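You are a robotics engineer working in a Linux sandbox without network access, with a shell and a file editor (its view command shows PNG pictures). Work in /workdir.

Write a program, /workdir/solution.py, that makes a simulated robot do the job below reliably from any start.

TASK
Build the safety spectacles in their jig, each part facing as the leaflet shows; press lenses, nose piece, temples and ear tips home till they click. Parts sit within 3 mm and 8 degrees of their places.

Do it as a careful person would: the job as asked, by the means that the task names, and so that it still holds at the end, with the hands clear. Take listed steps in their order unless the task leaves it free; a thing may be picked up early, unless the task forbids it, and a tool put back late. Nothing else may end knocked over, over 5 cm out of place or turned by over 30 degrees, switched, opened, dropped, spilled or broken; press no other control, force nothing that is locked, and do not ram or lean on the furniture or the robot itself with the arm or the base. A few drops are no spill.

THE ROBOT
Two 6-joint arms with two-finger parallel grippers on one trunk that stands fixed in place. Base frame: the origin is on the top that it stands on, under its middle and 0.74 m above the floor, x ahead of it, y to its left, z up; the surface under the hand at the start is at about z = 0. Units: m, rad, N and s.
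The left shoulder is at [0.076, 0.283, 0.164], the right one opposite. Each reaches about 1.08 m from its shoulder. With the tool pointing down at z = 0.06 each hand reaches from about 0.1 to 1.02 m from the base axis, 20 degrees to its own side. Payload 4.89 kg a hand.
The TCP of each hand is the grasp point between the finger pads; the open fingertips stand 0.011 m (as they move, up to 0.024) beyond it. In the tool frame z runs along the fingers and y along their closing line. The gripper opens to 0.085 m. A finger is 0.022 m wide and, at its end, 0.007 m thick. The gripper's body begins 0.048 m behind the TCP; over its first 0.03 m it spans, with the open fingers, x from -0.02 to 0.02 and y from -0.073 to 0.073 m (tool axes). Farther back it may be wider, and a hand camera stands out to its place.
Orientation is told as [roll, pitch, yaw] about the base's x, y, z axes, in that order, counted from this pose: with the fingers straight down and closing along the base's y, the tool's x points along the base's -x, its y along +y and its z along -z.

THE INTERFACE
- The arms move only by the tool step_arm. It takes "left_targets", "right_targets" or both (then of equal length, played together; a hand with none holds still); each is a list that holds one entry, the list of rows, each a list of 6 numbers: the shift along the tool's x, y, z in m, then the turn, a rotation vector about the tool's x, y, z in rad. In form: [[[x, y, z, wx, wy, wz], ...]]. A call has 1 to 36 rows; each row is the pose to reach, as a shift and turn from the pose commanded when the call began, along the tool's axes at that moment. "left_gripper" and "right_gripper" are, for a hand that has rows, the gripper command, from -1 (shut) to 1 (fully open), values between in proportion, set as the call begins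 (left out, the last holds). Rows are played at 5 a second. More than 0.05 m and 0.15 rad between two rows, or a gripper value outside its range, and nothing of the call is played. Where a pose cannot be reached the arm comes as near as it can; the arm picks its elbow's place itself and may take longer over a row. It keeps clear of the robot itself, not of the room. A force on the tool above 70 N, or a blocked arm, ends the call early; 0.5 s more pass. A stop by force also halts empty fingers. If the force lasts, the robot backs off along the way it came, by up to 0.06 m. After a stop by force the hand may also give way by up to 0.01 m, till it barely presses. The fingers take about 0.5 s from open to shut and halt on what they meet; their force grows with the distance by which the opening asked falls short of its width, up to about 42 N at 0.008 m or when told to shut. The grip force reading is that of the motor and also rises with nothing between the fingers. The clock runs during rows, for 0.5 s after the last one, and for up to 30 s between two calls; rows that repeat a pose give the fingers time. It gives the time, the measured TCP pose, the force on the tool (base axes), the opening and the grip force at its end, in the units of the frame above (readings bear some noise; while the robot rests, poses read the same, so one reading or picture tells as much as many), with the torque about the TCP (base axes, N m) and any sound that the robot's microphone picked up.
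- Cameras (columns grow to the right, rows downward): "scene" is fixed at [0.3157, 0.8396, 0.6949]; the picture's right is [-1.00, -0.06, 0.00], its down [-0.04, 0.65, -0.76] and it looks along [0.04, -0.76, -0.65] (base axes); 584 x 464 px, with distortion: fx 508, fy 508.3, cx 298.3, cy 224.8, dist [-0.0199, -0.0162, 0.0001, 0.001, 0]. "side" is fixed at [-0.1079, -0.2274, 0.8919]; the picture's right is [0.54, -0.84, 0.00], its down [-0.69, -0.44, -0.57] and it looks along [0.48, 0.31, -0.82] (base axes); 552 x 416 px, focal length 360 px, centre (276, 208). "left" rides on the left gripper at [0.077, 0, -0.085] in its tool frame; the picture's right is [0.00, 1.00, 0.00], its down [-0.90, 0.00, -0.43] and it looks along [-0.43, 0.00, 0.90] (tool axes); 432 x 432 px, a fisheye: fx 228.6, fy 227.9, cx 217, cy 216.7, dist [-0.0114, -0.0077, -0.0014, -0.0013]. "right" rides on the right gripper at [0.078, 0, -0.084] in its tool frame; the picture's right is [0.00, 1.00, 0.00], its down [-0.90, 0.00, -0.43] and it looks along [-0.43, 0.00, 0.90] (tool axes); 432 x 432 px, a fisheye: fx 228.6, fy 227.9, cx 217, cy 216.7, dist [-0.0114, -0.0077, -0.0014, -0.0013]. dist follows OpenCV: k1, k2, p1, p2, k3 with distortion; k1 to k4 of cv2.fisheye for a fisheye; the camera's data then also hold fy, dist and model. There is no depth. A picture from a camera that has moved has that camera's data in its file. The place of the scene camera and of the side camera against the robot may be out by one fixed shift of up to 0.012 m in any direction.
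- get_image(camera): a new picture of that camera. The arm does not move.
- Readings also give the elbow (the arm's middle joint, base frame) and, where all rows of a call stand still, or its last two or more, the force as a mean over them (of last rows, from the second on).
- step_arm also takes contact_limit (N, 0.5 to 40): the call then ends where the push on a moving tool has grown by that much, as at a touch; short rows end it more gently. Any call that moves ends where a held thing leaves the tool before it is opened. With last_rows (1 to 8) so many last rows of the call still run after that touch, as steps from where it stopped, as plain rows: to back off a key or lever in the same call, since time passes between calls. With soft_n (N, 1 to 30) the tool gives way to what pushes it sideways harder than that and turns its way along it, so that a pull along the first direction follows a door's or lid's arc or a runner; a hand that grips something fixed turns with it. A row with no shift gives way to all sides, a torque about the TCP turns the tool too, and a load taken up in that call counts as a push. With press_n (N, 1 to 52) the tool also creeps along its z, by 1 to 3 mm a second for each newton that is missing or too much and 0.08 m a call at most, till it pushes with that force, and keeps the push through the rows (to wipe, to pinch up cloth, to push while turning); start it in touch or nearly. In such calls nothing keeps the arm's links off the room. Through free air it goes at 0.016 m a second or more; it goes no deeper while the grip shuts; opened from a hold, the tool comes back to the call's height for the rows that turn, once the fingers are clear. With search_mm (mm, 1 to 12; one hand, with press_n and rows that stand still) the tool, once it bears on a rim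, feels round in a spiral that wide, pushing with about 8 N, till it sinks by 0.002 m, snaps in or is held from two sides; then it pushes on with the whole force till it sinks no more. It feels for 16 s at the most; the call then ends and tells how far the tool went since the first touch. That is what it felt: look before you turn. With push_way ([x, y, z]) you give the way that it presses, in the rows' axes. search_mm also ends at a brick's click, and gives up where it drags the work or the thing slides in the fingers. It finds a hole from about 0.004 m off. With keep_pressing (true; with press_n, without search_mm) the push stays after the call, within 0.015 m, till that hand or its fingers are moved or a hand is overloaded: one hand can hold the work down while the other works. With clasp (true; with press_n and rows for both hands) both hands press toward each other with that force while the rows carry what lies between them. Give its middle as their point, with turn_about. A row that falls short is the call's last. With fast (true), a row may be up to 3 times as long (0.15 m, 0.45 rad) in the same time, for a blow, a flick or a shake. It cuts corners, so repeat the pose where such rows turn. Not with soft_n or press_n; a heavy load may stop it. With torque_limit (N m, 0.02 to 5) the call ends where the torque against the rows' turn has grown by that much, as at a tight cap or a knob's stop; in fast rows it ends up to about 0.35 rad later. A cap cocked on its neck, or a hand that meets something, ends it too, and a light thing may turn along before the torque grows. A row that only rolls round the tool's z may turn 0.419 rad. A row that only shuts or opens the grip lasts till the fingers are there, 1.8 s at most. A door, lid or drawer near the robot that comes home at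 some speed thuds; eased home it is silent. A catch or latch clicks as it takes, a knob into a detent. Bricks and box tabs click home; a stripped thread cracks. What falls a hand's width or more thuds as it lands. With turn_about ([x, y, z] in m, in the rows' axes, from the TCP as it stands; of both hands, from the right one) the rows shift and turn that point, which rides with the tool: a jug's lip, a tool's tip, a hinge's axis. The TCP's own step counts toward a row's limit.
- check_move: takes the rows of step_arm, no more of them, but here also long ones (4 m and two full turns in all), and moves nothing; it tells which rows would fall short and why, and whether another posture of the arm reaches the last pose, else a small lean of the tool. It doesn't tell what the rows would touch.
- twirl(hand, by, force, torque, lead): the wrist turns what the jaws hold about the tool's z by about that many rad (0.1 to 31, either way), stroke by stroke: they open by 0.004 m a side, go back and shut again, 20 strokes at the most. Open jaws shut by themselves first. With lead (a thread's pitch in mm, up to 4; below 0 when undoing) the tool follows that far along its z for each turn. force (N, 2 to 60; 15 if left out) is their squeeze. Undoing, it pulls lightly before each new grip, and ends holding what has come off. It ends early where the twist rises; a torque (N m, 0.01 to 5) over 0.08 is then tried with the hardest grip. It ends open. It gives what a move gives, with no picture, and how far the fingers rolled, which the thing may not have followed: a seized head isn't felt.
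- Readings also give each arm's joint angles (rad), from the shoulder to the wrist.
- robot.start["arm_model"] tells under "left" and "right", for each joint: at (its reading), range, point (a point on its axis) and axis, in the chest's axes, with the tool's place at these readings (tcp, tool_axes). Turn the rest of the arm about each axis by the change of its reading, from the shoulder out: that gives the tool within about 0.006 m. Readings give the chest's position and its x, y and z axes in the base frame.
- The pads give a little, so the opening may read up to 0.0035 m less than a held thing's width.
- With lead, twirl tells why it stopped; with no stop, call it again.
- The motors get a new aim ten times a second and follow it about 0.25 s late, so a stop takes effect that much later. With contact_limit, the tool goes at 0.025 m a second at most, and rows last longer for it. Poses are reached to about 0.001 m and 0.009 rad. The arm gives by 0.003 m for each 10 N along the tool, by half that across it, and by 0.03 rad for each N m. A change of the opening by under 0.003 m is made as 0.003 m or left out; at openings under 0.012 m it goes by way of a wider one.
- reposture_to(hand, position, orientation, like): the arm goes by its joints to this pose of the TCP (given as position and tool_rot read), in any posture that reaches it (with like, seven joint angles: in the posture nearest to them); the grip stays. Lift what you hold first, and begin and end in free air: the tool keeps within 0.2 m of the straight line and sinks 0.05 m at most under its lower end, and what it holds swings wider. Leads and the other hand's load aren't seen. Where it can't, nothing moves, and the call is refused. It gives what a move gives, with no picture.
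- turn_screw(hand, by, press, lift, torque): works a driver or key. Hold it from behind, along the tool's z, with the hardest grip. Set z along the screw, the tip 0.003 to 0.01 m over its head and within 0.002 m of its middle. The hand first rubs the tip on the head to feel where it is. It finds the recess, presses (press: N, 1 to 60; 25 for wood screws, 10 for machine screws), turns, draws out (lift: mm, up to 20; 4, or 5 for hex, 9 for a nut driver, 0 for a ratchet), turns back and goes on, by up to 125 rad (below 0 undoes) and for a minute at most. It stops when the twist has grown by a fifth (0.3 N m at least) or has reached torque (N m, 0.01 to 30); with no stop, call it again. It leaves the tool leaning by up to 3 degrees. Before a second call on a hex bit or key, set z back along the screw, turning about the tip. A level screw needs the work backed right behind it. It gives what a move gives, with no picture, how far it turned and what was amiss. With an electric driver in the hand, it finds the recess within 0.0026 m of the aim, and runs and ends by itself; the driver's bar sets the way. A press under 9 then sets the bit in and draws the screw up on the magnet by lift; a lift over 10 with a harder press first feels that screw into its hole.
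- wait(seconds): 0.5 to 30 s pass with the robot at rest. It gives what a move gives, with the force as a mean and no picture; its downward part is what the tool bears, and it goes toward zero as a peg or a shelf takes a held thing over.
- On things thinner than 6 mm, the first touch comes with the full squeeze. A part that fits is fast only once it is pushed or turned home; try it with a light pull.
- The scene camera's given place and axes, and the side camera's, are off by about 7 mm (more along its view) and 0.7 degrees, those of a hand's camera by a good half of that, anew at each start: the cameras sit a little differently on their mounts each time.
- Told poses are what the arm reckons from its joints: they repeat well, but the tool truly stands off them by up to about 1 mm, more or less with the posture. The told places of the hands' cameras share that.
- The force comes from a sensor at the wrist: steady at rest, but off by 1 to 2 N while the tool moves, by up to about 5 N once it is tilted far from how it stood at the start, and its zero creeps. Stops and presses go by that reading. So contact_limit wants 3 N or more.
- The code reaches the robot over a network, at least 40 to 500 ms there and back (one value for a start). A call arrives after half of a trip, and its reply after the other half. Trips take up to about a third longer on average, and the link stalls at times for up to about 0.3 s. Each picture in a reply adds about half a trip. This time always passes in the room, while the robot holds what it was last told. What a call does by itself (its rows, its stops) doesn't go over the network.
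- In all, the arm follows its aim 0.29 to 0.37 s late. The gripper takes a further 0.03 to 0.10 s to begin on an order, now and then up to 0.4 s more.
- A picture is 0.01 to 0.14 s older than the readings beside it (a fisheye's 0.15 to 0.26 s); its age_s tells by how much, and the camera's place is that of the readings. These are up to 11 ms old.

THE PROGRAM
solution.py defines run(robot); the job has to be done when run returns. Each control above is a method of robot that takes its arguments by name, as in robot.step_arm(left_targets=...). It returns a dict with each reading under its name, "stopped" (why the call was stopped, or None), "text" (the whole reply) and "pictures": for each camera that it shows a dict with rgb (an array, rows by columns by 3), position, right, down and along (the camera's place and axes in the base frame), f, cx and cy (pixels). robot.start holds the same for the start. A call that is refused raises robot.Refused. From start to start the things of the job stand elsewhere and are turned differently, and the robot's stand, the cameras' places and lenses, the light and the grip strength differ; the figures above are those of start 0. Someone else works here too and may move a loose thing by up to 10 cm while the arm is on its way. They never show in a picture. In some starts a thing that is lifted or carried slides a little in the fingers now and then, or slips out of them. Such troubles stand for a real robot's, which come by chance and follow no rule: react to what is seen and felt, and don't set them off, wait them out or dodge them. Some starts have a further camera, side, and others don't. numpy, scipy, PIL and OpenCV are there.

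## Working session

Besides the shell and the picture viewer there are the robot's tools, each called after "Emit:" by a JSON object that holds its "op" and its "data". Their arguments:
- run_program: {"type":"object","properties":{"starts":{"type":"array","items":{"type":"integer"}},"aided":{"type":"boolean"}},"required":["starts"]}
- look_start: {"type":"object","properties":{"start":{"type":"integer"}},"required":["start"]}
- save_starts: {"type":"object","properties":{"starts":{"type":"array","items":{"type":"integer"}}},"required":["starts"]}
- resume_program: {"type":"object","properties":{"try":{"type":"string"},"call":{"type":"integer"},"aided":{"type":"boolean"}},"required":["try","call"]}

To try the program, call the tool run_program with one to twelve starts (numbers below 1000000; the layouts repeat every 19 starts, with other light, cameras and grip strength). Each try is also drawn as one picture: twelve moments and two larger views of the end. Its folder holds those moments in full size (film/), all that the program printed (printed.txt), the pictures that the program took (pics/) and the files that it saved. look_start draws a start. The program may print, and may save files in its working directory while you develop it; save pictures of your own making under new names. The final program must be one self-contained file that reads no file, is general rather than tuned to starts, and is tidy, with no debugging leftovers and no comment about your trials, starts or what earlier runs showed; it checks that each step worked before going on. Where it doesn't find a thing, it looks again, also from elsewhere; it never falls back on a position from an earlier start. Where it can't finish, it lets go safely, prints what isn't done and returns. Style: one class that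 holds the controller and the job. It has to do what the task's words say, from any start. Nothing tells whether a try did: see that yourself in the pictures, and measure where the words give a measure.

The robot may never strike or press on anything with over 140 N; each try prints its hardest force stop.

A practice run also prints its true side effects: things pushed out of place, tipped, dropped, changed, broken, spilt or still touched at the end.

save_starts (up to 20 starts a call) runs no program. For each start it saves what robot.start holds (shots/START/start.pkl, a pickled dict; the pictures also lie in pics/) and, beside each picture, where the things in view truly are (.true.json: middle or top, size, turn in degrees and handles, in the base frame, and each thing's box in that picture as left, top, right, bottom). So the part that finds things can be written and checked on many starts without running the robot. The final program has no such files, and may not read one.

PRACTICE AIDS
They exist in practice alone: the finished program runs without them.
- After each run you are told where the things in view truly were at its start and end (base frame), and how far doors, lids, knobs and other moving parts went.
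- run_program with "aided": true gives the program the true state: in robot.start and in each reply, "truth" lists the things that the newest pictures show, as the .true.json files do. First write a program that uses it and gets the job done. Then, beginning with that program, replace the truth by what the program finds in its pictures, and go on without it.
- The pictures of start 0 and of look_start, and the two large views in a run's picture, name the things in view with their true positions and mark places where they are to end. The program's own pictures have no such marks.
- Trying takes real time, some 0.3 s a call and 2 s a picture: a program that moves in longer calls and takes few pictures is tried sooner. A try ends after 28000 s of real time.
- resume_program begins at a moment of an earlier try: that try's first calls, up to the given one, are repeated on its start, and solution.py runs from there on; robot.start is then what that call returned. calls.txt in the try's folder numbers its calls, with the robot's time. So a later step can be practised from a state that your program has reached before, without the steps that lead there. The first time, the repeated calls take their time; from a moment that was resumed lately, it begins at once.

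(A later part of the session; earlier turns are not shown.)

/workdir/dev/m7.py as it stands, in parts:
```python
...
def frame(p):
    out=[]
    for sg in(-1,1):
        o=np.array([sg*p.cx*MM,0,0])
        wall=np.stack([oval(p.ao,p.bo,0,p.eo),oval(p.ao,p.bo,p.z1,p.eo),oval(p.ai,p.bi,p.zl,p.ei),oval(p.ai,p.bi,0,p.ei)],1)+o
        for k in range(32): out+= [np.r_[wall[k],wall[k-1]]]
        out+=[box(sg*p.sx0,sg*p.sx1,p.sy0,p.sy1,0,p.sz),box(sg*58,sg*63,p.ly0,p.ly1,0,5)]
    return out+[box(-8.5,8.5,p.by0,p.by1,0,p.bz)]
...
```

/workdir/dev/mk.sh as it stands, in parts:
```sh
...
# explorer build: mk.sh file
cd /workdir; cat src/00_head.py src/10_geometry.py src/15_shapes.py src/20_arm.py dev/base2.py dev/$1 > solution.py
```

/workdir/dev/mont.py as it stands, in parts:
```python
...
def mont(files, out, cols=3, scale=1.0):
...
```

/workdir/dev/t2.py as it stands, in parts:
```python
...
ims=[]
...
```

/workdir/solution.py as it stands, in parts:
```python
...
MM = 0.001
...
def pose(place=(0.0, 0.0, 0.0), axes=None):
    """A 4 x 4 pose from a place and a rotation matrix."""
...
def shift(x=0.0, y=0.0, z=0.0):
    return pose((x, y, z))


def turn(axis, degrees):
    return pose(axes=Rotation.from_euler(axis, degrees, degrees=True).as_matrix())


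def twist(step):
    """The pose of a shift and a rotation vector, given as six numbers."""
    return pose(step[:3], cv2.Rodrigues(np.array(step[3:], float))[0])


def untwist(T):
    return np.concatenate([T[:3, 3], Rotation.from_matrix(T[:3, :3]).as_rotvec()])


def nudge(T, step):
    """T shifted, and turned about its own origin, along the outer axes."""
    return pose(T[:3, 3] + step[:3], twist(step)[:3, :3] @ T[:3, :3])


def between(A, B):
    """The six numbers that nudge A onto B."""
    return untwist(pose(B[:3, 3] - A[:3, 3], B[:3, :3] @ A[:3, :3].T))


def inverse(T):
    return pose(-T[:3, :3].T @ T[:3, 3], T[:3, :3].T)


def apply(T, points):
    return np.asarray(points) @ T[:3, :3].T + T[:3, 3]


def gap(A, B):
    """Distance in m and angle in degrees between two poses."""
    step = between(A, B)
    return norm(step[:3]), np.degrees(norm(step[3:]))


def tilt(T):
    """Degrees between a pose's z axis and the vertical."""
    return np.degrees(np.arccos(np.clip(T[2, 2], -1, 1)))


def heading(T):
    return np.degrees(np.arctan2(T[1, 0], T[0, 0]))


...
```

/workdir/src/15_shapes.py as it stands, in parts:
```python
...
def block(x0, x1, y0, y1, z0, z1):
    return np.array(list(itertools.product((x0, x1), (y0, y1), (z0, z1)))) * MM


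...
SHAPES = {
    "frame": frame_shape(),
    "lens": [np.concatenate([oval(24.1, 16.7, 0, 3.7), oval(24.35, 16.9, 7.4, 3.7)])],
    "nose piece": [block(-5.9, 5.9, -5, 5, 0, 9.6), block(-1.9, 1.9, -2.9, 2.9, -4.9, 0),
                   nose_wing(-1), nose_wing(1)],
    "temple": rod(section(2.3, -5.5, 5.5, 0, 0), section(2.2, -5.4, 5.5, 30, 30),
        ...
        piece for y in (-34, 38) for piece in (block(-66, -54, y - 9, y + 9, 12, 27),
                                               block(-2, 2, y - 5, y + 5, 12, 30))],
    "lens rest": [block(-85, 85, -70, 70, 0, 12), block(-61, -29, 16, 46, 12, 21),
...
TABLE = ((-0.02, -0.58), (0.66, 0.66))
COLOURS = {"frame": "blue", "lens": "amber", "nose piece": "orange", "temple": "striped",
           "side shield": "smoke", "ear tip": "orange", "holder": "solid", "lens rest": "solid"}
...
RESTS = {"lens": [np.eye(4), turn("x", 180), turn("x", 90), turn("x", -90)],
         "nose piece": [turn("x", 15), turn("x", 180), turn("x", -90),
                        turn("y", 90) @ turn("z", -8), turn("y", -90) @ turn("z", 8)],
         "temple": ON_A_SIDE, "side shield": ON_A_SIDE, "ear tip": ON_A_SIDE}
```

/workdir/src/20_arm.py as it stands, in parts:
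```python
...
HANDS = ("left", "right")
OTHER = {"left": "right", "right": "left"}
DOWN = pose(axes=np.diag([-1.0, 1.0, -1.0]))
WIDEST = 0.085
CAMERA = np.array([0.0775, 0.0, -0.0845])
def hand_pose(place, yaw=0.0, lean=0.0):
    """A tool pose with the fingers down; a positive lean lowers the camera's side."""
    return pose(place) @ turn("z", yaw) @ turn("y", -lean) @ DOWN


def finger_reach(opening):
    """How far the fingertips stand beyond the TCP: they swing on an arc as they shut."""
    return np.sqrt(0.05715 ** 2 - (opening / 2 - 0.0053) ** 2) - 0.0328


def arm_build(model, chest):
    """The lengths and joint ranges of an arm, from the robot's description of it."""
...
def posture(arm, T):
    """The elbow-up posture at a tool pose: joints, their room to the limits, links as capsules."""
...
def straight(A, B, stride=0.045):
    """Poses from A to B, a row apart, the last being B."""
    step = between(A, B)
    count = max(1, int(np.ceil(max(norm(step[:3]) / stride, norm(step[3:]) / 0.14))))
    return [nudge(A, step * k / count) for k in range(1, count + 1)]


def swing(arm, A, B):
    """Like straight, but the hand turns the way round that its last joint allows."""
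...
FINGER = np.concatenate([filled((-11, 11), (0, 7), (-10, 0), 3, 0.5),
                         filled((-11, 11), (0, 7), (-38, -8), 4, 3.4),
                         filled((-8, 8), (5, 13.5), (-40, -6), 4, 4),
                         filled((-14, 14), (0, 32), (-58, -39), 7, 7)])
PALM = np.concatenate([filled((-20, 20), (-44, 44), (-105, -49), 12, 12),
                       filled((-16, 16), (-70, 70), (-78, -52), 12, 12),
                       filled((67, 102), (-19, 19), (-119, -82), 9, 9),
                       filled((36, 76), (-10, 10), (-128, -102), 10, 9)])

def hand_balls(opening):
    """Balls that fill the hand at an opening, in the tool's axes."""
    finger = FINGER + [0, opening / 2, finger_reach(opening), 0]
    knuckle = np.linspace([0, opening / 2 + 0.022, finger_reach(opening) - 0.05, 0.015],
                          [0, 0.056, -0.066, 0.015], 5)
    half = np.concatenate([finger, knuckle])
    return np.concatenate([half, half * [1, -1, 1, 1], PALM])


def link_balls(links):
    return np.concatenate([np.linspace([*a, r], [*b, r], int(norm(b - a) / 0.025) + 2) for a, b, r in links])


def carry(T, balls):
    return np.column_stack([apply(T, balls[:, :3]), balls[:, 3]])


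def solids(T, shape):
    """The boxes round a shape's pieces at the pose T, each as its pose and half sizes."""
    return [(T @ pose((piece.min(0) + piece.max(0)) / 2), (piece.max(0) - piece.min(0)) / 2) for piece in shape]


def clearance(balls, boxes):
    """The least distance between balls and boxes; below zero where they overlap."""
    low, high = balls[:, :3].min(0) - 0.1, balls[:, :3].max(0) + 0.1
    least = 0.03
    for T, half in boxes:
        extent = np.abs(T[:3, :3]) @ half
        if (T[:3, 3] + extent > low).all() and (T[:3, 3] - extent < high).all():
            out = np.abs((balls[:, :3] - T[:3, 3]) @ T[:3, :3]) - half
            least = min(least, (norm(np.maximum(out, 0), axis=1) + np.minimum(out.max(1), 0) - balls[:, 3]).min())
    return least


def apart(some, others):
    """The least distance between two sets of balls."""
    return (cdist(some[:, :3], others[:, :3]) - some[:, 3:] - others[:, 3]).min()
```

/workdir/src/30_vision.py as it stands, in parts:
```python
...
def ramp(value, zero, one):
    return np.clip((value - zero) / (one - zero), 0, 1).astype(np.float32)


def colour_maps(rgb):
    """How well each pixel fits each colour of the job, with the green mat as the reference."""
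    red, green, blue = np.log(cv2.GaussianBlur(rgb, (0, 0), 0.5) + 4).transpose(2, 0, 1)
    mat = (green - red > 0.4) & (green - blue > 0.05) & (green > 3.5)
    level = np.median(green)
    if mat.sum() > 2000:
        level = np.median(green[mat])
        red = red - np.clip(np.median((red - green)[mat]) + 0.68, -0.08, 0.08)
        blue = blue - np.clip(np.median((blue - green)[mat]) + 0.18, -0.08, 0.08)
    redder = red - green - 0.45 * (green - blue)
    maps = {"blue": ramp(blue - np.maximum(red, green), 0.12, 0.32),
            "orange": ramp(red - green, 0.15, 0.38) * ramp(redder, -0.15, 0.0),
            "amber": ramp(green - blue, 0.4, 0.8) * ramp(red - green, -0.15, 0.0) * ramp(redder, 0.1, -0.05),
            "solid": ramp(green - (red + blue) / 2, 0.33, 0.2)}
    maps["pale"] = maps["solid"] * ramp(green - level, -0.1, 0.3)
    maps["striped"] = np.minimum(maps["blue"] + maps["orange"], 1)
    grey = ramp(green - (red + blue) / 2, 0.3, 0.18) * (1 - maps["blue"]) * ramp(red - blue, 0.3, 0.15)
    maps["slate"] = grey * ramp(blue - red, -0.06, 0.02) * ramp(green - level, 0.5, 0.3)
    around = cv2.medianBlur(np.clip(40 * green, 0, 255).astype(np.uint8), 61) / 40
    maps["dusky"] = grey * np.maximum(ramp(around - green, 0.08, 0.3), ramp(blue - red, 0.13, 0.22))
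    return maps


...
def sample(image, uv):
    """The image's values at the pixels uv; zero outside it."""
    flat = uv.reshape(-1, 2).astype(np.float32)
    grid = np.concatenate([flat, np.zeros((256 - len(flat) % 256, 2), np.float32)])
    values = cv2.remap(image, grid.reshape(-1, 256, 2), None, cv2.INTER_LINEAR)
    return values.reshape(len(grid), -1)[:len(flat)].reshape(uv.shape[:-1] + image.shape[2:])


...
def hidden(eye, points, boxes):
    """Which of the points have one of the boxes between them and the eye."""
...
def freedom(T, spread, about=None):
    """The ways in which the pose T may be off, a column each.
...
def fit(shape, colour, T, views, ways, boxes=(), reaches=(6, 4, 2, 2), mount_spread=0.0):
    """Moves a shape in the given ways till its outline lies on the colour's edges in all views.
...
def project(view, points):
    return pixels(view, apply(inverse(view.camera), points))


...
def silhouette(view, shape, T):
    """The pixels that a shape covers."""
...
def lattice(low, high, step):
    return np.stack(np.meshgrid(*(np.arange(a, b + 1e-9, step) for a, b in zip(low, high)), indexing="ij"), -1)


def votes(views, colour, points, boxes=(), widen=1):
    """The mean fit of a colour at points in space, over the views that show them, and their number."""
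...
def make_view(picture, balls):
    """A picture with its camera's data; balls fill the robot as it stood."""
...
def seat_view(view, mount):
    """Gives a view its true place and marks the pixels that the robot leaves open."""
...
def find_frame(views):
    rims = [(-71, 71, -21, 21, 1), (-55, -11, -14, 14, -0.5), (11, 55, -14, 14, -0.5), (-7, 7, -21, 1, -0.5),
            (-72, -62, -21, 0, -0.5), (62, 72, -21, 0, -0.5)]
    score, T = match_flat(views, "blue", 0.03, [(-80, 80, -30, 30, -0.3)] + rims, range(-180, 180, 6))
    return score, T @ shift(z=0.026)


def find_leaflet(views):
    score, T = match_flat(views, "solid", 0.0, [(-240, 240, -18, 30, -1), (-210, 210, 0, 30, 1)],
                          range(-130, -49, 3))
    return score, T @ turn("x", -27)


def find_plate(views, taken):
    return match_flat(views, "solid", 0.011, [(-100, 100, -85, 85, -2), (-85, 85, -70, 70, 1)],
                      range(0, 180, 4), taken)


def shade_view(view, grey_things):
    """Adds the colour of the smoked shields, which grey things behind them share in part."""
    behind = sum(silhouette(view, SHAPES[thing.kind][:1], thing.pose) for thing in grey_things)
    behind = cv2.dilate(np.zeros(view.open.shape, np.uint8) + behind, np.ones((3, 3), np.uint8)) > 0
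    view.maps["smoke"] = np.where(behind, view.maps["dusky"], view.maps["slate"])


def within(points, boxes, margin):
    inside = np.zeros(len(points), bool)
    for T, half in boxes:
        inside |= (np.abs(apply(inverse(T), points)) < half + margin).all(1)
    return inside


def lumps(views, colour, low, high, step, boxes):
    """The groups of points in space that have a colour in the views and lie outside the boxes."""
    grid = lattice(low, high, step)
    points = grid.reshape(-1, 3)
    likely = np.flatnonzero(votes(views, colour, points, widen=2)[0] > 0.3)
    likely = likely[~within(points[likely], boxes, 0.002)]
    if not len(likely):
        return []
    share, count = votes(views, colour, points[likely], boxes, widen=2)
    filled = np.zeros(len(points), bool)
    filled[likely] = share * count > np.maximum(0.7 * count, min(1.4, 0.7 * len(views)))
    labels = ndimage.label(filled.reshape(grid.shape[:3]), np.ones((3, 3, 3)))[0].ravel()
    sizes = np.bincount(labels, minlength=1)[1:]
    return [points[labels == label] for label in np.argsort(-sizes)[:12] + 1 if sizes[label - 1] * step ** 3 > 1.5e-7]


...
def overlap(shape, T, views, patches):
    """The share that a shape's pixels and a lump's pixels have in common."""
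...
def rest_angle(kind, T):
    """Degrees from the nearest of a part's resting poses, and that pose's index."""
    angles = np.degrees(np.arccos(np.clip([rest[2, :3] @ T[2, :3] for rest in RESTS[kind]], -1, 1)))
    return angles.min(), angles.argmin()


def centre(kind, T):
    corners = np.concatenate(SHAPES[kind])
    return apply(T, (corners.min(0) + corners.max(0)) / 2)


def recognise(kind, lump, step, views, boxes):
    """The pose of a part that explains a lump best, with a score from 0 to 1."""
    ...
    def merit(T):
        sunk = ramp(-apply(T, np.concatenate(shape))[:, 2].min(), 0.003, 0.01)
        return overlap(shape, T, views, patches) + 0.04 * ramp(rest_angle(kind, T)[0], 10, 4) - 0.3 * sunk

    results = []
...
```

View /workdir/v/a.png

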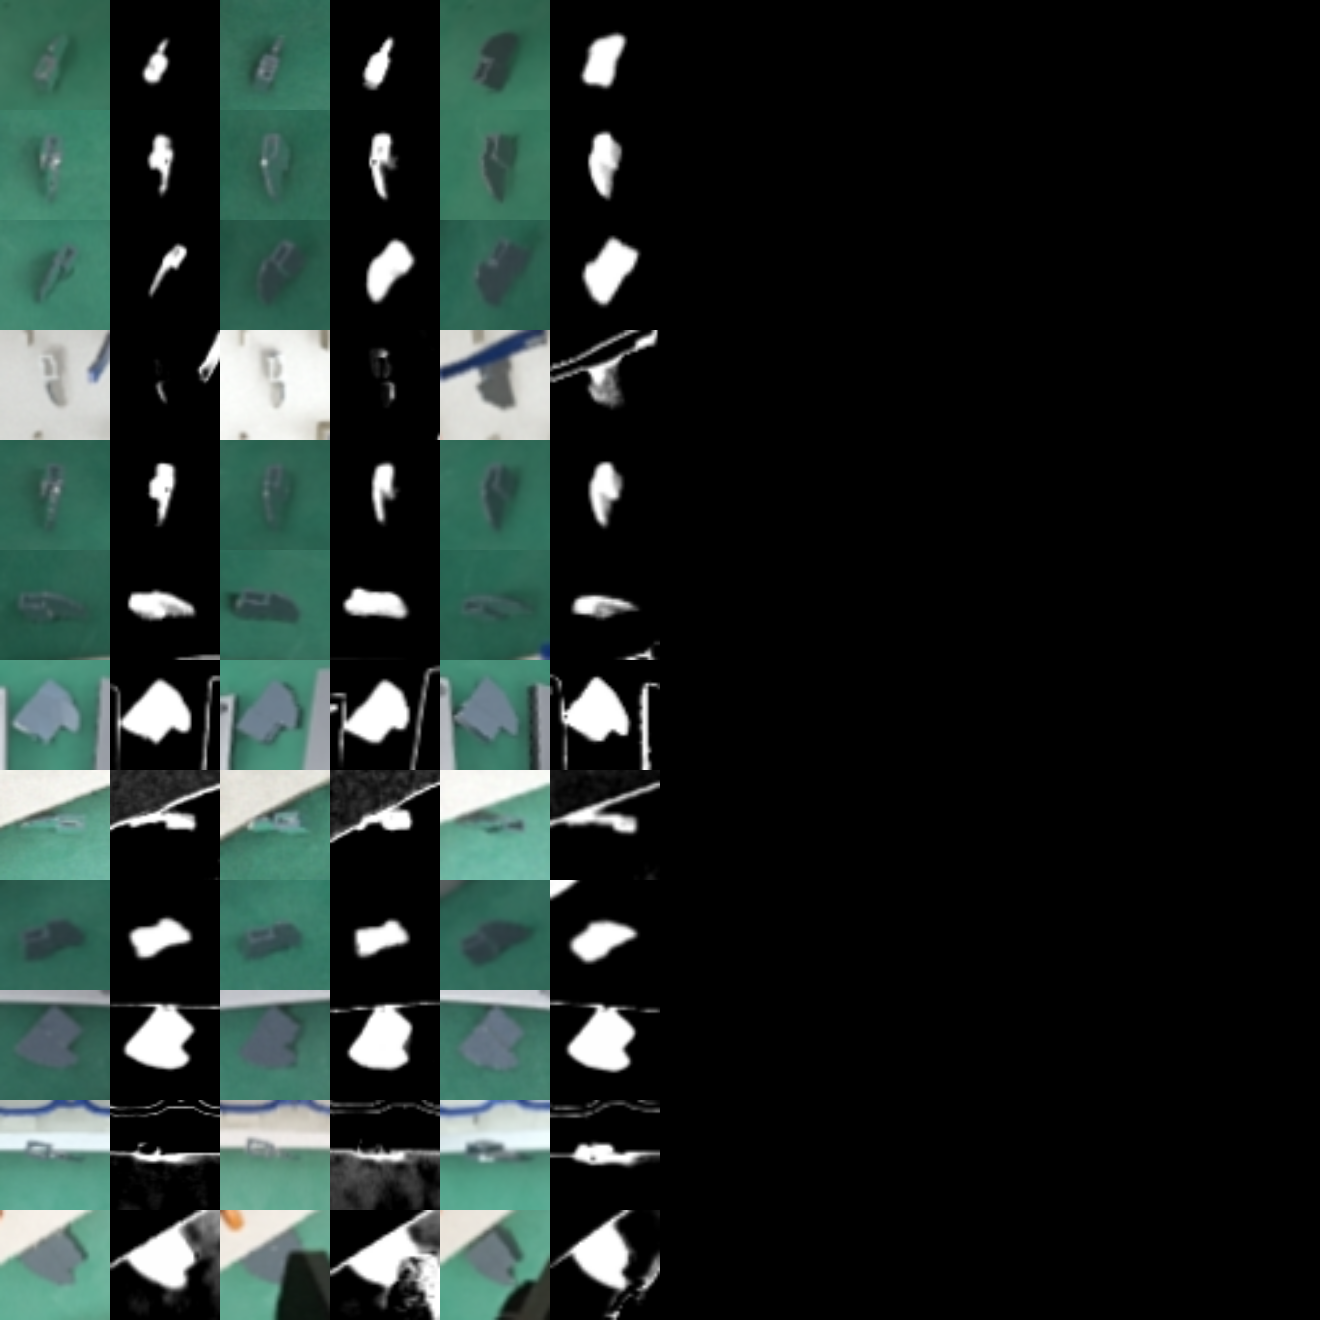

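```bash
cd /workdir/dev; cat > t3.py <<'E'
exec(open('t2.py').read().split("    print('start',s)")[0]+'''
    for t in tr:
        if t['name']!='side shield': continue
        c=np.array(t['centre']); W=[v for v in V if v.name!='survey' and norm(v.camera[:3,3]-c)<.24 and sample(v.open,project(v,c[None]))[0]>.5]
        W=sorted(W,key=lambda v:norm(v.camera[:3,3]-c))[:4]
        if (s,round(c[0],2)) not in ((1,.4),(4,.27),(6,.35),(6,.46),(0,.18)): continue
        for k in range(4):
            if k>=len(W): ims.append(np.zeros((170,340,3),np.uint8)); continue
            v=W[k]; u=project(v,c[None])[0]; r=int(.036/norm(v.camera[:3,3]-c)*228)
            a=cv2.getRectSubPix(v.rgb[:,:,::-1].copy(),(2*r,2*r),tuple(u)); b=cv2.getRectSubPix(v.maps['smoke']*255,(2*r,2*r),tuple(u))
            ims.append(np.hstack([cv2.resize(x,(170,170),interpolation=cv2.INTER_LINEAR) for x in (a,np.dstack([b]*3))]).astype(np.uint8))
mont(ims,'../v/a.png',4)
''')
E
python t3.py 0 1 4 6
```

```text
(no output)
```

View /workdir/v/a.png

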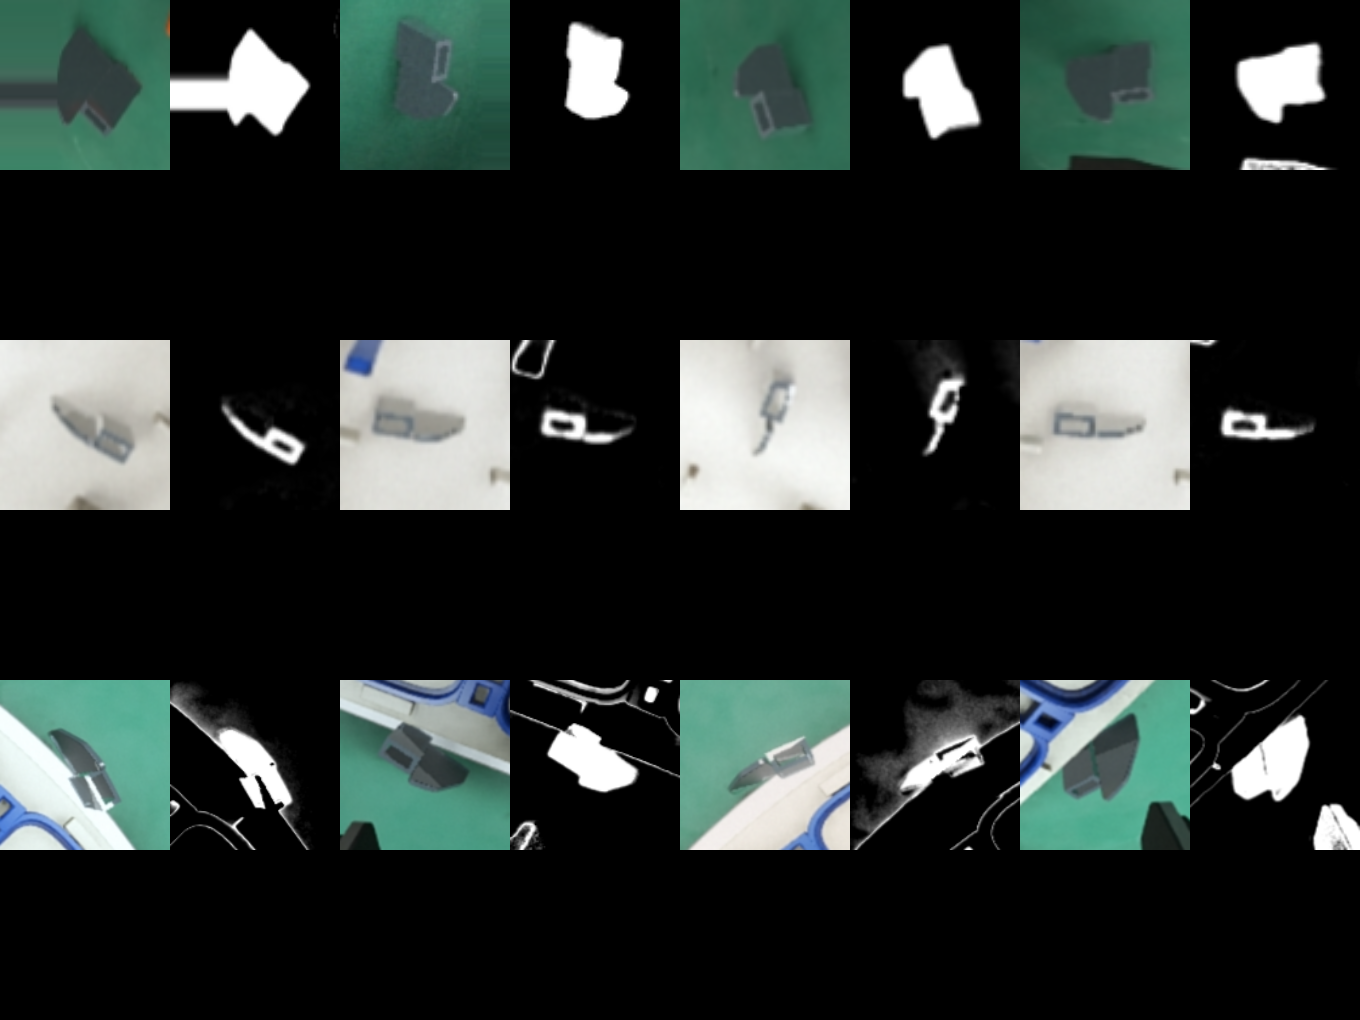

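```bash
cd /workdir/dev; cat m10.py | head -50; cat e6.py | head -30
```

```text
from lib import *
import pickle,re
C=pickle.load(open('../runs/007_start0/checks.pkl','rb'))
s=pickle.load(open('../shots/0/start.pkl','rb')); arm={h:arm_build(s['arm_model'][h],np.array(s['chest position'])) for h in HANDS}
HB=hand_balls(0.085)
def meas(h,T,O,pole):
    P=posture(arm[h],T); Q=posture(arm[OTHER[h]],O)
    hand=carry(T,HB); wr=link_balls(P.links[5:]); mov=np.r_[hand,link_balls(P.links[2:])]
    oth=[apart(mov,link_balls(Q.links[k:k+1])) for k in range(3)]+[apart(mov,np.r_[link_balls(Q.links[3:]),carry(O,HB)])]
    own=[apart(np.r_[hand,wr],link_balls(P.links[k:k+1])) for k in range(3)]+[apart(hand,link_balls(P.links[4:5]))]
    return oth+own+[clearance(mov,pole)]
pole=solids(np.eye(4),[block(-44,44,-44,44,0,75),block(-100,70,-28,28,78,103)])+solids(shift(-.005,0,.1)@turn("y",-12),[block(-17,17,-17,17,0,700)])
B=[];OK=[]
for h,rows,txt,O in C:
    m=re.search(r'row (\d+): (.*?); short by ([\d.]+) m',txt)
    if not m: OK.append(np.min([meas(h,T,O,pole) for T in straight(rows[-2],rows[-1],0.02)],0)); continue
    if int(m[1])==len(rows) and 'meet' in m[2] and 0.005<float(m[3])<0.19:
        T=shift(z=float(m[3]))@rows[-1]; B.append((m[2][-4:],h,T,np.array(meas(h,T,O,pole))))
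names='obase oshoul oupper orest base shoul upper fore pole'.split()
for k,n in enumerate(names):
    v=np.array([b[3][k] for b in B if np.argmin(np.where(np.arange(9)==8,b[3]+(0.05 if b[3][8]>=0.03 else 0),b[3]))==k])*1000; o=np.sort([x[k] for x in OK])*1000
    print(n,len(v),np.round(np.percentile(v,[0,10,50,90,100])) if len(v) else '','ok min',np.round(o[:6]))
pickle.dump((B,C),open('bound.pkl','wb'))
print([c[2][:120] for c in C if 'joint' in c[2]][:3])
L=load(2); d=np.load('d_s0_right.npy')
g=lambda im:(255*(im/255.)**0.5).astype(np.uint8)
mont([g(View(L[i]['pic'],d).ortho([0,0,z],[0,-1,0],[1,0,0],(-80,80),(-60,140),0.5,20)) for z in(0.07,.1) for i in (8,9)],'../v/a.png',4)
for b in B:
    if np.argmin(np.where(np.arange(9)==8,b[3]+(0.05 if b[3][8]>=0.03 else 0),b[3]))==8:
        P=posture(arm[b[1]],b[2]); hand=carry(b[2],HB); a=np.r_[hand,link_balls(P.links[4:])]
        d=[min(clearance(a[i:i+1],[p]) for p in pole) for i in range(0,len(a))]; i=int(np.argmin(d))
        print(int(d[i]*1000),np.round(a[i]*1000).astype(int).tolist(),'link' if i>=len(hand) else np.round(HB[i,:3]*1000).astype(int).tolist(),end=' | ')
def run(robot):
    c=Ctl(robot); c.say=lambda *a: None
    park={'left':hand_pose([0.5,0.40,0.42]),'right':hand_pose([0.5,-0.36,0.42])}
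    for h in HANDS: c.travel(h,park[h],0.36)
    rng=np.random.default_rng(0); out=[]
    for h in HANDS:
        c.travel(h,hand_pose([0.36,0.15 if h=='left' else -0.15,0.3]),0.36); n=0
        while n<330:
            P=rng.uniform([0.05,-0.42,0.02],[0.3,0.42,0.05]); a=rng.uniform(-180,180)
            T=pose(P)@turn('z',a)@turn('y',rng.uniform(0,50))@turn('z',rng.uniform(-180,180))@DOWN
            way=straight(shift(z=0.2)@T,T,0.02)
            if min(posture(c.arm[h],Q).room for Q in way)<0.03: continue
            if min(norm(P[:2]-q) for q in([0,0],[0.06,.33],[0.06,-.33]))>0.17: continue
            top=shift(z=0.2)@T; sw=swing(c.arm[h],c.aim[h],top); rows=sw[::-3][::-1]+[T]
            r=robot.check_move(**{h+'_targets':[[untwist(inverse(c.aim[h])@Q).tolist() for Q in rows]]})
            out.append((h,rows,r['text'],c.aim[OTHER[h]])); n+=1
        if h=='right':
            for p,yaw,lean in(([0.2,-0.17,0.12],120,30),([0.17,0.0,0.2],180,10),([0.2,0.1,0.12],190,30)):
                c.travel(h,hand_pose(p,yaw,lean),0.3); c.snap(h,'pole')
            c.travel(h,hand_pose([0.3,-0.1,0.3],30),0.3)
            c.view(h,'nose',[0.222,0.096,0.008],90,20,0.08,30); c.view(h,'nose',[0.222,0.096,0.008],-90,35,0.07,55); c.view(h,'nose',[0.222,0.096,0.008],0,20,0.08,20);c.view(h,'nose',[0.222,0.096,0.008],180,30,0.08,55)
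            c.view(h,'tip',[0.337,-0.172,0.035],-111,30,0.09,60,0.22); c.view(h,'tip',[0.337,-0.172,0.035],69,35,0.1,65,0.22); c.view(h,'tip',[0.337,-0.172,0.035],-21,30,0.09,50,0.22)
            c.view(h,'temple',[0.315,-0.035,0.09],-111,30,0.15,70,0.22); c.view(h,'temple',[0.315,-0.035,0.09],-21,10,0.15,50,0.22)
            c.view(h,'lens',[0.319,0.317,0.025],-19,35,0.08,60,0.22); c.view(h,'lens',[0.319,0.317,0.025],71,35,0.08,60,0.22)
            c.travel(h,hand_pose([0.36,-0.15,0.3]),0.3)
        c.travel(h,park[h],0.36)
    pickle.dump(out,open('checks.pkl','wb'))
```

```bash
cd /workdir; python - <<'E'
s=open('src/20_arm.py').read()
a=s.index('def clearance('); b=s.index('def apart(')
s=s[:a]+'''def packed(boxes):
    """Boxes as arrays: poses, half sizes and half extents along the base's axes."""
    poses, half = (np.array(column) for column in zip(*boxes))
    return poses, half, (np.abs(poses[:, :3, :3]) @ half[..., None])[..., 0]


def clearance(balls, pack):
    """The least distance between balls and packed boxes, up to 0.04; below zero where they overlap."""
    poses, half, extent = pack
    low, high = (balls[:, :3] - balls[:, 3:]).min(0) - 0.04, (balls[:, :3] + balls[:, 3:]).max(0) + 0.04
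    near = ((poses[:, :3, 3] + extent > low) & (poses[:, :3, 3] - extent < high)).all(1)
    out = np.abs((balls[:, :3] - poses[near, None, :3, 3]) @ poses[near, :3, :3]) - half[near, None]
    return (norm(np.maximum(out, 0), axis=2) + np.minimum(out.max(2), 0) - balls[:, 3]).min(initial=0.04)


'''+s[b:]
s=s.replace('''def hand_balls(opening):
    """Balls that fill the hand at an opening, in the tool's axes."""
    finger = FINGER + [0, opening / 2, finger_reach(opening), 0]
    knuckle = np.linspace([0, opening / 2 + 0.022, finger_reach(opening) - 0.05, 0.015],
                          [0, 0.056, -0.066, 0.015], 5)
    half = np.concatenate([finger, knuckle])
    return np.concatenate([half, half * [1, -1, 1, 1], PALM])
''','''def finger_balls(opening):
    """Balls that fill both fingers at an opening, in the tool's axes."""
    finger = FINGER + [0, opening / 2, finger_reach(opening), 0]
    knuckle = np.linspace([0, opening / 2 + 0.022, finger_reach(opening) - 0.05, 0.017],
                          [0, 0.057, -0.066, 0.017], 5)
    half = np.concatenate([finger, knuckle])
    return np.concatenate([half, half * [1, -1, 1, 1]])


def hand_balls(opening):
    return np.concatenate([finger_balls(opening), PALM])
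''')
s+='''

POLE = solids(shift(-0.005, 0, 0.1) @ turn("y", -12), [block(-18, 18, -18, 18, 0, 700)])
TRUNK = POLE + solids(np.eye(4), [block(-44, 44, -44, 44, 0, 75), block(-100, 70, -28, 28, 75, 104)])
TRUNK_BALLS = link_balls([(np.array(a), np.array(b), radius) for a, b, radius in (
    ((0, 0, 0), (0, 0, 0.04), 0.05), ((-0.07, 0, 0.085), (0.045, 0, 0.085), 0.033),
    ((0, 0, 0.1), (-0.13, 0, 0.7), 0.022))])
PARKED = {"left": hand_pose((0.5, 0.42, 0.42)), "right": hand_pose((0.5, -0.42, 0.42))}


# ---------------------------------------------------------------- grips

def skin(kind):
    """Points spread over and through a part."""
    pieces = []
    for piece in SHAPES[kind]:
        corners = piece[::3] if len(piece) > 16 else piece
        steps = int(np.ptp(piece, axis=0).max() / 0.002) + 2
        pieces.append(np.linspace(corners[:, None], corners[None], steps).reshape(-1, 3))
    points = np.concatenate(pieces)
    return points[np.unique(np.rint(points / 0.0015), axis=0, return_index=True)[1]]


def grips(kind):
    """The ways to hold a part, each with the tool's pose in the part's axes, the width and a cost."""
    points, found = skin(kind), []
    for rank, (axis, spot, width, ideal, builds) in enumerate(HOLDS[kind]):
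        for angle, side, depth in itertools.product(range(-180, 180, 15), (0, -3, 3, -5.5, 5.5, -8, 8),
                                                    {ideal, 1.5, 3, 0.5 * ideal + 3}):
            tips = hand_pose(np.array(spot) * MM, 90 * (axis == "x"), angle) @ shift(side * MM, 0, depth * MM)
            x, y, z = apply(inverse(tips), points).T
            held = y[(np.abs(x) < 0.011) & (z < 0) & (z > -0.06)]
            if len(held) and abs(np.ptp(held) - width * MM) < 0.0016:
                tool = tips @ shift(0, (held.min() + held.max()) / 2, -finger_reach(np.ptp(held)))
                cost = 0.5 * rank + abs(depth - ideal) / ideal + (side / 8) ** 2
                found += [SimpleNamespace(tool=tool @ turn("z", roll), width=np.ptp(held), builds=builds,
                                          cost=cost + roll / 900, group=(rank, angle, roll)) for roll in (0, 180)]
    return found
'''
open('src/20_arm.py','w').write(s)

s=open('src/15_shapes.py').read()
s=s.replace('''                                               block(-2, 2, y - 5, y + 5, 12, 30))],''','''                                               block(-2, 2, y - 5, y + 5, 12, 30))],''')
s+='''# Coarser stand-ins, for keeping clear of things.
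BULK = dict(SHAPES, frame=[block(-61, 61, -20.5, 20.5, 0, 5.5), block(-71.5, -61.5, 1, 17, 0, 7.5),
                           block(61.5, 71.5, 1, 17, 0, 7.5)],
            lens=[block(-24.3, 24.3, -11, 11, 0, 7.5), block(-21.5, 21.5, -15, 15, 0, 7.5),
                  block(-16, 16, -16.9, 16.9, 0, 7.5)])
# Where the pads may grip: closing axis, spot, width, ideal depth of the spot behind the fingertips,
# and whether the part can be built in from that grip.
HOLDS = {"lens": [("y", (0, 0, 5.5), 33.8, 3, True), ("x", (0, 0, 5.5), 48.7, 3, True)],
         "nose piece": [("x", (0, 2.5, 7), 11.8, 2.5, True), ("y", (0, -8, 5), 26.7, 3, False)],
         "temple": [("x", (0, 2.5, 85), 3.8, 15, True), ("y", (0, 2.5, 100), 5.9, 3, True)],
         "side shield": [("x", (0, 0, 14), 9.1, 5, True), ("x", (0, -20, 13), 2.3, 5, True),
                         ("y", (0, -11, 11), 37.2, 3, False)],
         "ear tip": [("x", (0, 0, 12), 9, 5, True), ("y", (0, 0, 8), 12, 3, True)]}
# The leaflet's steps in their order: the part and its seat in the frame's axes.
STEPS = [(kind, shift(side * x * MM, y * MM, z * MM)) for kind, x, y, z in (
    ("lens", 33, 0, 1.5), ("nose piece", 0, 9, 5.6), ("temple", 66.5, 9, 7.5),
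    ("side shield", 66.5, 9, 7.5), ("ear tip", 66.5, 11.6, 108.6)) for side in ((-1, 1) if x else (0,))]
# The height above its seat at which a part meets the rim, and that at which it waits to be pressed.
RIM = {"lens": 0.004, "nose piece": 0.005, "temple": 0.0065, "side shield": 0.115, "ear tip": 0.014}
CATCH = {"lens": 0.001, "nose piece": 0.001, "temple": 0.0012, "side shield": 0.0, "ear tip": 0.0102}
'''
open('src/15_shapes.py','w').write(s)

s=open('src/30_vision.py').read()
a=s.index('def shade_view'); b=s.index('def within(')
s=s[:a]+'''def cover(view, things, margin):
    """The pixels that things cover, and those up to margin pixels from them."""
    image = np.zeros(view.open.shape, np.uint8)
    for thing in things:
        image |= silhouette(view, SHAPES[thing.kind], thing.pose)
    return cv2.dilate(image, np.ones((2 * margin + 1,) * 2, np.uint8))


def shade_view(view, plates):
    """Adds the colour of the smoked shields, which shows otherwise against plates than against the mat."""
    view.maps["smoke"] = np.where(cover(view, plates, 1), view.maps["dusky"], view.maps["slate"])


def without(view, colour, explained, blanked):
    """A copy of a view in which explained things have lost a colour and blanked ones don't count."""
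    copy = SimpleNamespace(**vars(view))
    copy.maps = {colour: view.maps[colour] * (1 - cover(view, explained, 2))}
    copy.open = view.open * (1 - cover(view, blanked, 3))
    return copy


'''+s[b:]
s=s.replace('''    grey = ramp(green - (red + blue) / 2, 0.3, 0.18) * (1 - maps["blue"]) * ramp(red - blue, 0.3, 0.15)
''','''    greener = green - (red + blue) / 2
    usual = np.clip(cv2.medianBlur(np.clip(400 * greener, 0, 255).astype(np.uint8), 61) / 400, 0.24, 0.42)
    grey = ramp(greener / usual, 0.72, 0.45) * (1 - maps["blue"]) * ramp(red - blue, 0.3, 0.15)
''')
s=s.replace('''    maps["pale"] = maps["solid"] * ramp(green - level, -0.1, 0.3)
''','')
s=s.replace('''        return overlap(shape, T, views, patches) + 0.04 * ramp(rest_angle(kind, T)[0], 10, 4) - 0.3 * sunk
''','''        angle, rest = rest_angle(kind, T)
        return overlap(shape, T, views, patches) + (0.04 if rest else 0.08) * ramp(angle, 20, 5) - 0.3 * sunk
''')
s=s.replace("np.maximum(0.7 * count, min(1.4, 0.7 * len(views)))","np.maximum(0.65 * count, min(1.4, 0.65 * len(views)))")
open('src/30_vision.py','w').write(s)
E
cat > src/40_robot.py <<'E'


# ---------------------------------------------------------------- the robot and its job

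class SpectacleBuilder:
    """Finds the parts with the hand cameras and builds them into the frame, one by one.

    A step that goes wrong raises RuntimeError; build then looks again and repeats it.
    """

    def __init__(self, robot):
        self.robot, self.reading = robot, robot.start
        chest = np.array(robot.start["chest position"])
        self.arms = {hand: arm_build(robot.start["arm_model"][hand], chest) for hand in HANDS}
        self.aims = {hand: self.tool(hand) for hand in HANDS}
        self.openings = {hand: self.reading[hand + "_width"] for hand in HANDS}
        self.mounts = {hand: np.eye(4) for hand in HANDS}
        self.grips = {kind: grips(kind) for kind in HOLDS}
        self.things, self.frame, self.held = [], None, None
        self.clutter = solids(np.eye(4), [block(300, 900, -900, 900, 0, 268)])
        self.snapped = False

    # ------------------------------------------------------------ moving

    def tool(self, hand):
        axes = Rotation.from_euler("xyz", self.reading[hand + "_tool_rot"]).as_matrix()
        return pose(self.reading[hand + "_position"], axes) @ DOWN

    def rows(self, hand, poses):
        return {hand + "_targets": [[untwist(inverse(self.aims[hand]) @ T).tolist() for T in poses]]}

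    def play(self, hand, poses, **limits):
        """Plays poses as rows and tells whether they ran to their end without a stop."""
        for first in range(0, len(poses), 20):
            some = poses[first:first + 20]
            self.reading = self.robot.step_arm(
                **self.rows(hand, some), **{hand + "_gripper": 2 * self.openings[hand] / WIDEST - 1}, **limits)
            self.snapped |= "snap" in self.reading["text"]
            self.aims[hand] = self.tool(hand) if self.reading["stopped"] else some[-1]
            if self.reading["stopped"]:
                return False
        return True

    def move(self, hand, poses):
        """Plays poses in free air and checks that the tool arrives."""
        done = self.play(hand, poses + poses[-1:] * 2)
        distance, angle = gap(self.tool(hand), poses[-1])
        if distance > 0.0015 or angle > 0.7:
            self.aims[hand] = self.tool(hand)
        if not done or distance > 0.008 or angle > 3:
            raise RuntimeError(f"the {hand} hand was held up on its way")

    def line(self, hand, T, stride=0.015):
        self.move(hand, straight(self.aims[hand], T, stride))

    def rise(self, hand, height, stride=0.01):
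        self.line(hand, shift(z=height) @ self.aims[hand], stride)

    def feel(self, hand, T, stride):
        """Moves straight to T and tells whether a touch ended the move before."""
        return not self.play(hand, straight(self.aims[hand], T, stride) + [T], contact_limit=4)

    def set_fingers(self, hand, opening):
        self.openings[hand] = opening
        self.play(hand, [self.aims[hand]] * 3)

    # ------------------------------------------------------------ keeping clear

    def boxes(self, *skipped):
        """Boxes round all that is known to stand on the table."""
        return [box for thing in self.things if not any(thing is other for other in skipped)
                for box in solids(thing.pose, BULK[thing.kind])]

    def body(self, hand, T, opening):
        return np.concatenate([link_balls(posture(self.arms[hand], T).links), carry(T, hand_balls(opening))])

    def space(self, hand, *skipped, other_at=None):
        """What a hand has to keep clear of, with the other hand at other_at or where it is."""
        other = OTHER[hand]
        table = solids(np.eye(4), [block(-100, 1200, -1200, 1200, -100, 0)])
        return SimpleNamespace(
            hand=hand, pack=packed(table + TRUNK + self.clutter + self.boxes(*skipped)),
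            other=self.body(other, self.aims[other] if other_at is None else other_at, self.openings[other]))

    def room(self, space, T, balls):
        """The clearance of a hand's balls at T, or -1 where the arm cannot take that pose."""
        arm = posture(self.arms[space.hand], T)
        if arm.room < 0.04:
            return -1.0
        hand, wrist, upper = carry(T, balls), link_balls(arm.links[5:]), link_balls(arm.links[2:5])
        moving = np.concatenate([hand[hand[:, 3] > 0.003], wrist])
        if (apart(moving, link_balls(arm.links[:3])) < 0.028 or clearance(moving, packed(POLE)) < 0.026
                or apart(np.concatenate([moving, upper]), space.other) < 0.03):
            return -1.0
        return min(clearance(hand, space.pack), clearance(np.concatenate([wrist, upper]), space.pack) - 0.003)

    def outfit(self, hand):
        """The balls of a hand as it is now, with what it holds."""
        if self.held is None or self.held.hand != hand:
            return hand_balls(self.openings[hand])
        points = apply(inverse(self.held.tool), skin(self.held.part.kind)[::5])
        return np.concatenate([hand_balls(self.held.width), np.pad(points, ((0, 0), (0, 1)))])

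    def route(self, space, start, end, balls):
        """Poses that lead clear of everything from start to end, or None."""
        arm, ends = self.arms[space.hand], [(T[:3, 3], self.room(space, T, balls)) for T in (start, end)]

        def clear(way):
            for T in [T for before, after in zip(way, way[1:]) for T in straight(before, after, 0.02)][::-1]:
                needed = min([0.015] + [max(room, -0.005) - 0.001 + 0.15 * max(0, norm(T[:3, 3] - place) - 0.02)
                                        for place, room in ends])
                if self.room(space, T, balls) < needed and (ends[0][1] > -1 or gap(T, start)[0] > 0.04):
                    return False
            return True

        def at(T, height):
            return shift(z=max(0.0, height - T[2, 3])) @ T

        top = max(start[2, 3], end[2, 3])
        homes = [hand_pose((x, y * -arm.side, 0.34), yaw) for x, y in ((0.38, 0.2), (0.4, 0.0))
                 for yaw in (0, 90, -90)]
        options = [[at(start, height), at(end, height)] for height in
                   (top, top + 0.04, top + 0.09, max(top, 0.26), max(top, 0.34))]
        options += [[at(start, height), home, at(end, height)] for height in (top + 0.05, 0.3, top) for home in homes]
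        for stops in options:
            way = [start]
            for stop in stops + [end]:
                if max(gap(way[-1], stop)) > 1e-4:
                    way += swing(arm, way[-1], stop) + [stop]
            if clear(way):
                return way[1:] or [end]
        return None

    def travel(self, hand, T, required=True):
        """Takes a hand to T by a clear way and tells whether there was one."""
        way = self.route(self.space(hand, self.held and self.held.part), self.aims[hand], T, self.outfit(hand))
        if way is None and required:
            raise RuntimeError(f"no clear way for the {hand} hand")
        if way is not None:
            self.move(hand, way)
        return way is not None

    def park(self, hand):
        if gap(self.aims[hand], PARKED[hand])[0] > 0.02:
            self.travel(hand, PARKED[hand])

    # ------------------------------------------------------------ looking

    def look(self, hand):
        """A view from a hand's camera."""
        picture = self.robot.get_image(camera=hand)["pictures"][hand]
        view = make_view(picture, np.concatenate(
            [TRUNK_BALLS] + [self.body(side, self.tool(side), self.reading[side + "_width"]) for side in HANDS]))
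        view.hand = hand
        self.settle([view])
        return view

    def settle(self, views):
        """Brings views into line with what is known of the cameras and the plates."""
        for view in views:
            seat_view(view, self.mounts[view.hand])
            shade_view(view, self.all_of("jig", "holder", "lens rest"))

    def all_of(self, *kinds, built=None):
        return [thing for thing in self.things if thing.kind in kinds and built in (None, thing.seat is not None)]

    def look_round(self, hand, target, count, earlier=(), face=None, skipped=None, distance=0.14):
        """Close views of a point from well spread directions, by choice along the axis face."""
        space, balls, boxes = self.space(hand), self.outfit(hand), self.boxes(skipped) + TRUNK
        options, views = [], []
        for yaw, slant, farther in itertools.product(range(-180, 180, 30), (12, 32, 50), (0, 0.05, 0.11)):
            T = hand_pose(target, yaw, slant - 17)
            back = apply(turn("z", yaw) @ turn("y", -slant), (0, 0, 1.0))
            T[:3, 3] += back * (distance + farther) - T[:3, :3] @ CAMERA
            if self.room(space, T, balls) > 0.012:
                near = target + 0.008 * np.concatenate([np.eye(3), -np.eye(3)[:2]])
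                blocked = hidden(apply(T, CAMERA), near, boxes).mean()
                options.append((T, back, (0 if face is None else min(abs(back @ face), 0.6)) - 5 * farther - blocked))
        seen_from = [view.camera[:3, 3] - target for view in earlier]

        def worth(option):
            T, back, merit = option
            novelty = min([1.1] + [np.arccos(np.clip(back @ way / norm(way), -1, 1)) for way in seen_from])
            rolls = [posture(self.arms[hand], one).joints[5] for one in (T, self.aims[hand])]
            return merit + novelty - 0.05 * abs(rolls[0] - rolls[1])

        while options and len(views) < count:
            T, back, _ = options.pop(int(np.argmax([worth(option) for option in options])))
            if self.travel(hand, T, required=False):
                views.append(self.look(hand))
                seen_from.append(back)
        return views

    def overview(self, offset=0.0):
        """Views of the whole table from above, by both hands."""
        views = []
        for hand in HANDS:
            self.park(OTHER[hand])
            self.set_fingers(hand, WIDEST)
            side = -self.arms[hand].side
            for x, y, yaw, lean in ((0.36, 0.36, 0, -15), (0.27, 0.1, -20, -5), (0.42, 0.1, -165, -8),
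                                    (0.42, 0.3, -135, -12)):
                if self.travel(hand, hand_pose((x + offset, side * (y - offset), 0.3), side * yaw, lean), False):
                    views.append(self.look(hand))
        return views

    def calibrate(self, hand, views):
        """Finds how a camera sits on its hand, from its views of the frame."""
        views = [view for view in views if view.hand == hand]
        shape, T = SHAPES["frame"], self.frame.pose
        found = fit(shape, "blue", T, views, freedom(T, (15, 15, 1, 0.3, 0.3, 5)), (), (14, 10, 7, 5, 3, 2, 2),
                    [0.005, 0.005, 0.01, 0.01, 0.01, 0.01])
        if found.support < 0.5:
            raise RuntimeError(f"the {hand} camera does not see the frame clearly")
        self.mounts[hand] = self.mounts[hand] @ found.mount
        self.place_frame(found.pose)
        self.settle(views)

    def add(self, kind, T):
        self.things.append(SimpleNamespace(kind=kind, pose=T, seat=None, score=1.0))
        return self.things[-1]

    def place_frame(self, T):
        self.frame.pose = T
        for thing in self.things:
            if thing.seat is not None:
                thing.pose = T @ thing.seat

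    def get_bearings(self):
        """Finds the frame, calibrates both cameras on it and takes stock of the table."""
        views = self.overview()
        self.frame = self.add("frame", np.eye(4))
        for hand in HANDS:
            own = [view for view in views if view.hand == hand]
            rough = find_frame(own)[1]
            either = [fit(SHAPES["frame"], "blue", T, own, freedom(T, (20, 20, 10, 0.3, 0.3, 5)), (), (8, 5, 3))
                      for T in (rough, rough @ turn("z", 180))]
            self.frame.pose = max(either, key=lambda found: found.support).pose
            self.frame.pose[2, 3] = rough[2, 3]
            self.calibrate(hand, own)
        jig = self.add("jig", pose(self.frame.pose[:3, 3] * [1, 1, 0]) @ turn("z", heading(self.frame.pose)))
        self.take_stock(views)
        for hand in HANDS[::-1]:
            self.park(OTHER[hand])
            views += self.look_round(hand, self.frame.pose[:3, 3], 4, skipped=self.frame, distance=0.125)
            self.calibrate(hand, views)
        jig.pose = pose(self.frame.pose[:3, 3] * [1, 1, 0]) @ turn("z", heading(self.frame.pose))
        self.take_stock(views)

    def take_stock(self, views):
        """Finds the leaflet, the plates, the loose parts and other obstacles in views of the table."""
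        self.things = [thing for thing in self.things if thing.kind in ("frame", "jig") or thing.seat is not None]
        leaflet = self.add("leaflet", find_leaflet(views)[1])
        taken = solids(self.all_of("jig")[0].pose, BULK["jig"][:1])
        taken += solids(leaflet.pose @ turn("x", 27), [block(-220, 220, 0, 400, 0, 1)])
        plates = []
        for _ in range(3):
            score, T = find_plate(views, taken)
            found = fit(SHAPES["holder"][:1], "solid", T, views, freedom(T, (5, 5, 0.1, 0.1, 0.1, 3)), self.boxes())
            plates.append((score + found.support, found.pose))
            taken += solids(T, BULK["holder"][:1])
        plates = [T for _, T in sorted(plates, key=lambda plate: -plate[0])[:2]]
        plates.sort(key=lambda T: warmth(views, T))
        rest, holder = self.add("lens rest", plates[0]), self.add("holder", plates[1])
        for plate in (rest, holder):
            if plate.pose[:3, 0] @ self.frame.pose[:3, 0] < 0:
                plate.pose = plate.pose @ turn("z", 180)
        self.settle(views)
        for kind in ("lens", "ear tip", "nose piece", "temple", "side shield"):
            wanted = sum(step == kind for step, _ in STEPS) - len(self.all_of(kind))
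            if wanted:
                for score, T in self.search(kind, views, (*TABLE[0], 0.002), TABLE[1], 0.004)[:wanted]:
                    self.add(kind, T).score = score
        self.clutter = find_clutter([without(view, "solid", self.things, ()) for view in views])

    def search(self, kind, views, low, high, step, skipped=None):
        """Scored poses, best first, at which the views show a part that is not known yet."""
        colour = COLOURS[kind]
        akin = [thing for thing in self.things if thing is not skipped and COLOURS.get(thing.kind) in AKIN[colour]]
        views = [without(view, colour, akin, self.all_of("leaflet")) for view in views]
        boxes, found = self.boxes(skipped), []
        for lump in lumps(views, colour, low, (*high[:2], 0.15 if kind == "temple" else 0.075), step, boxes):
            if np.ptp(lump, axis=0).max() < 0.05 + np.ptp(np.concatenate(SHAPES[kind]), axis=0).max():
                score, T = recognise(kind, lump, step, views, boxes)
                if score > 0.3:
                    if kind == "lens" and T[:3, 0] @ self.frame.pose[:3, 0] < 0:
                        T = T @ turn("z", 180)
                    found.append((score, T))
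        found.sort(key=lambda one: -one[0])
        return [(score, T) for rank, (score, T) in enumerate(found)
                if all(norm(centre(kind, T) - centre(kind, better)) > 0.012 for _, better in found[:rank])]

    def examine(self, hand, part):
        """Measures a loose part in close views, which it returns."""
        middle = centre(part.kind, part.pose)
        face = part.pose[:3, 0] if part.kind in ("side shield", "temple", "ear tip") else None
        reach = 0.075 if part.kind == "temple" else 0.05
        views = []
        for count in (3, 2):
            views += self.look_round(hand, middle, count, views, face, part, 0.17 if part.kind == "temple" else 0.13)
            found = self.search(part.kind, views, (*(middle[:2] - reach), 0.001), middle + reach, 0.0025, part)
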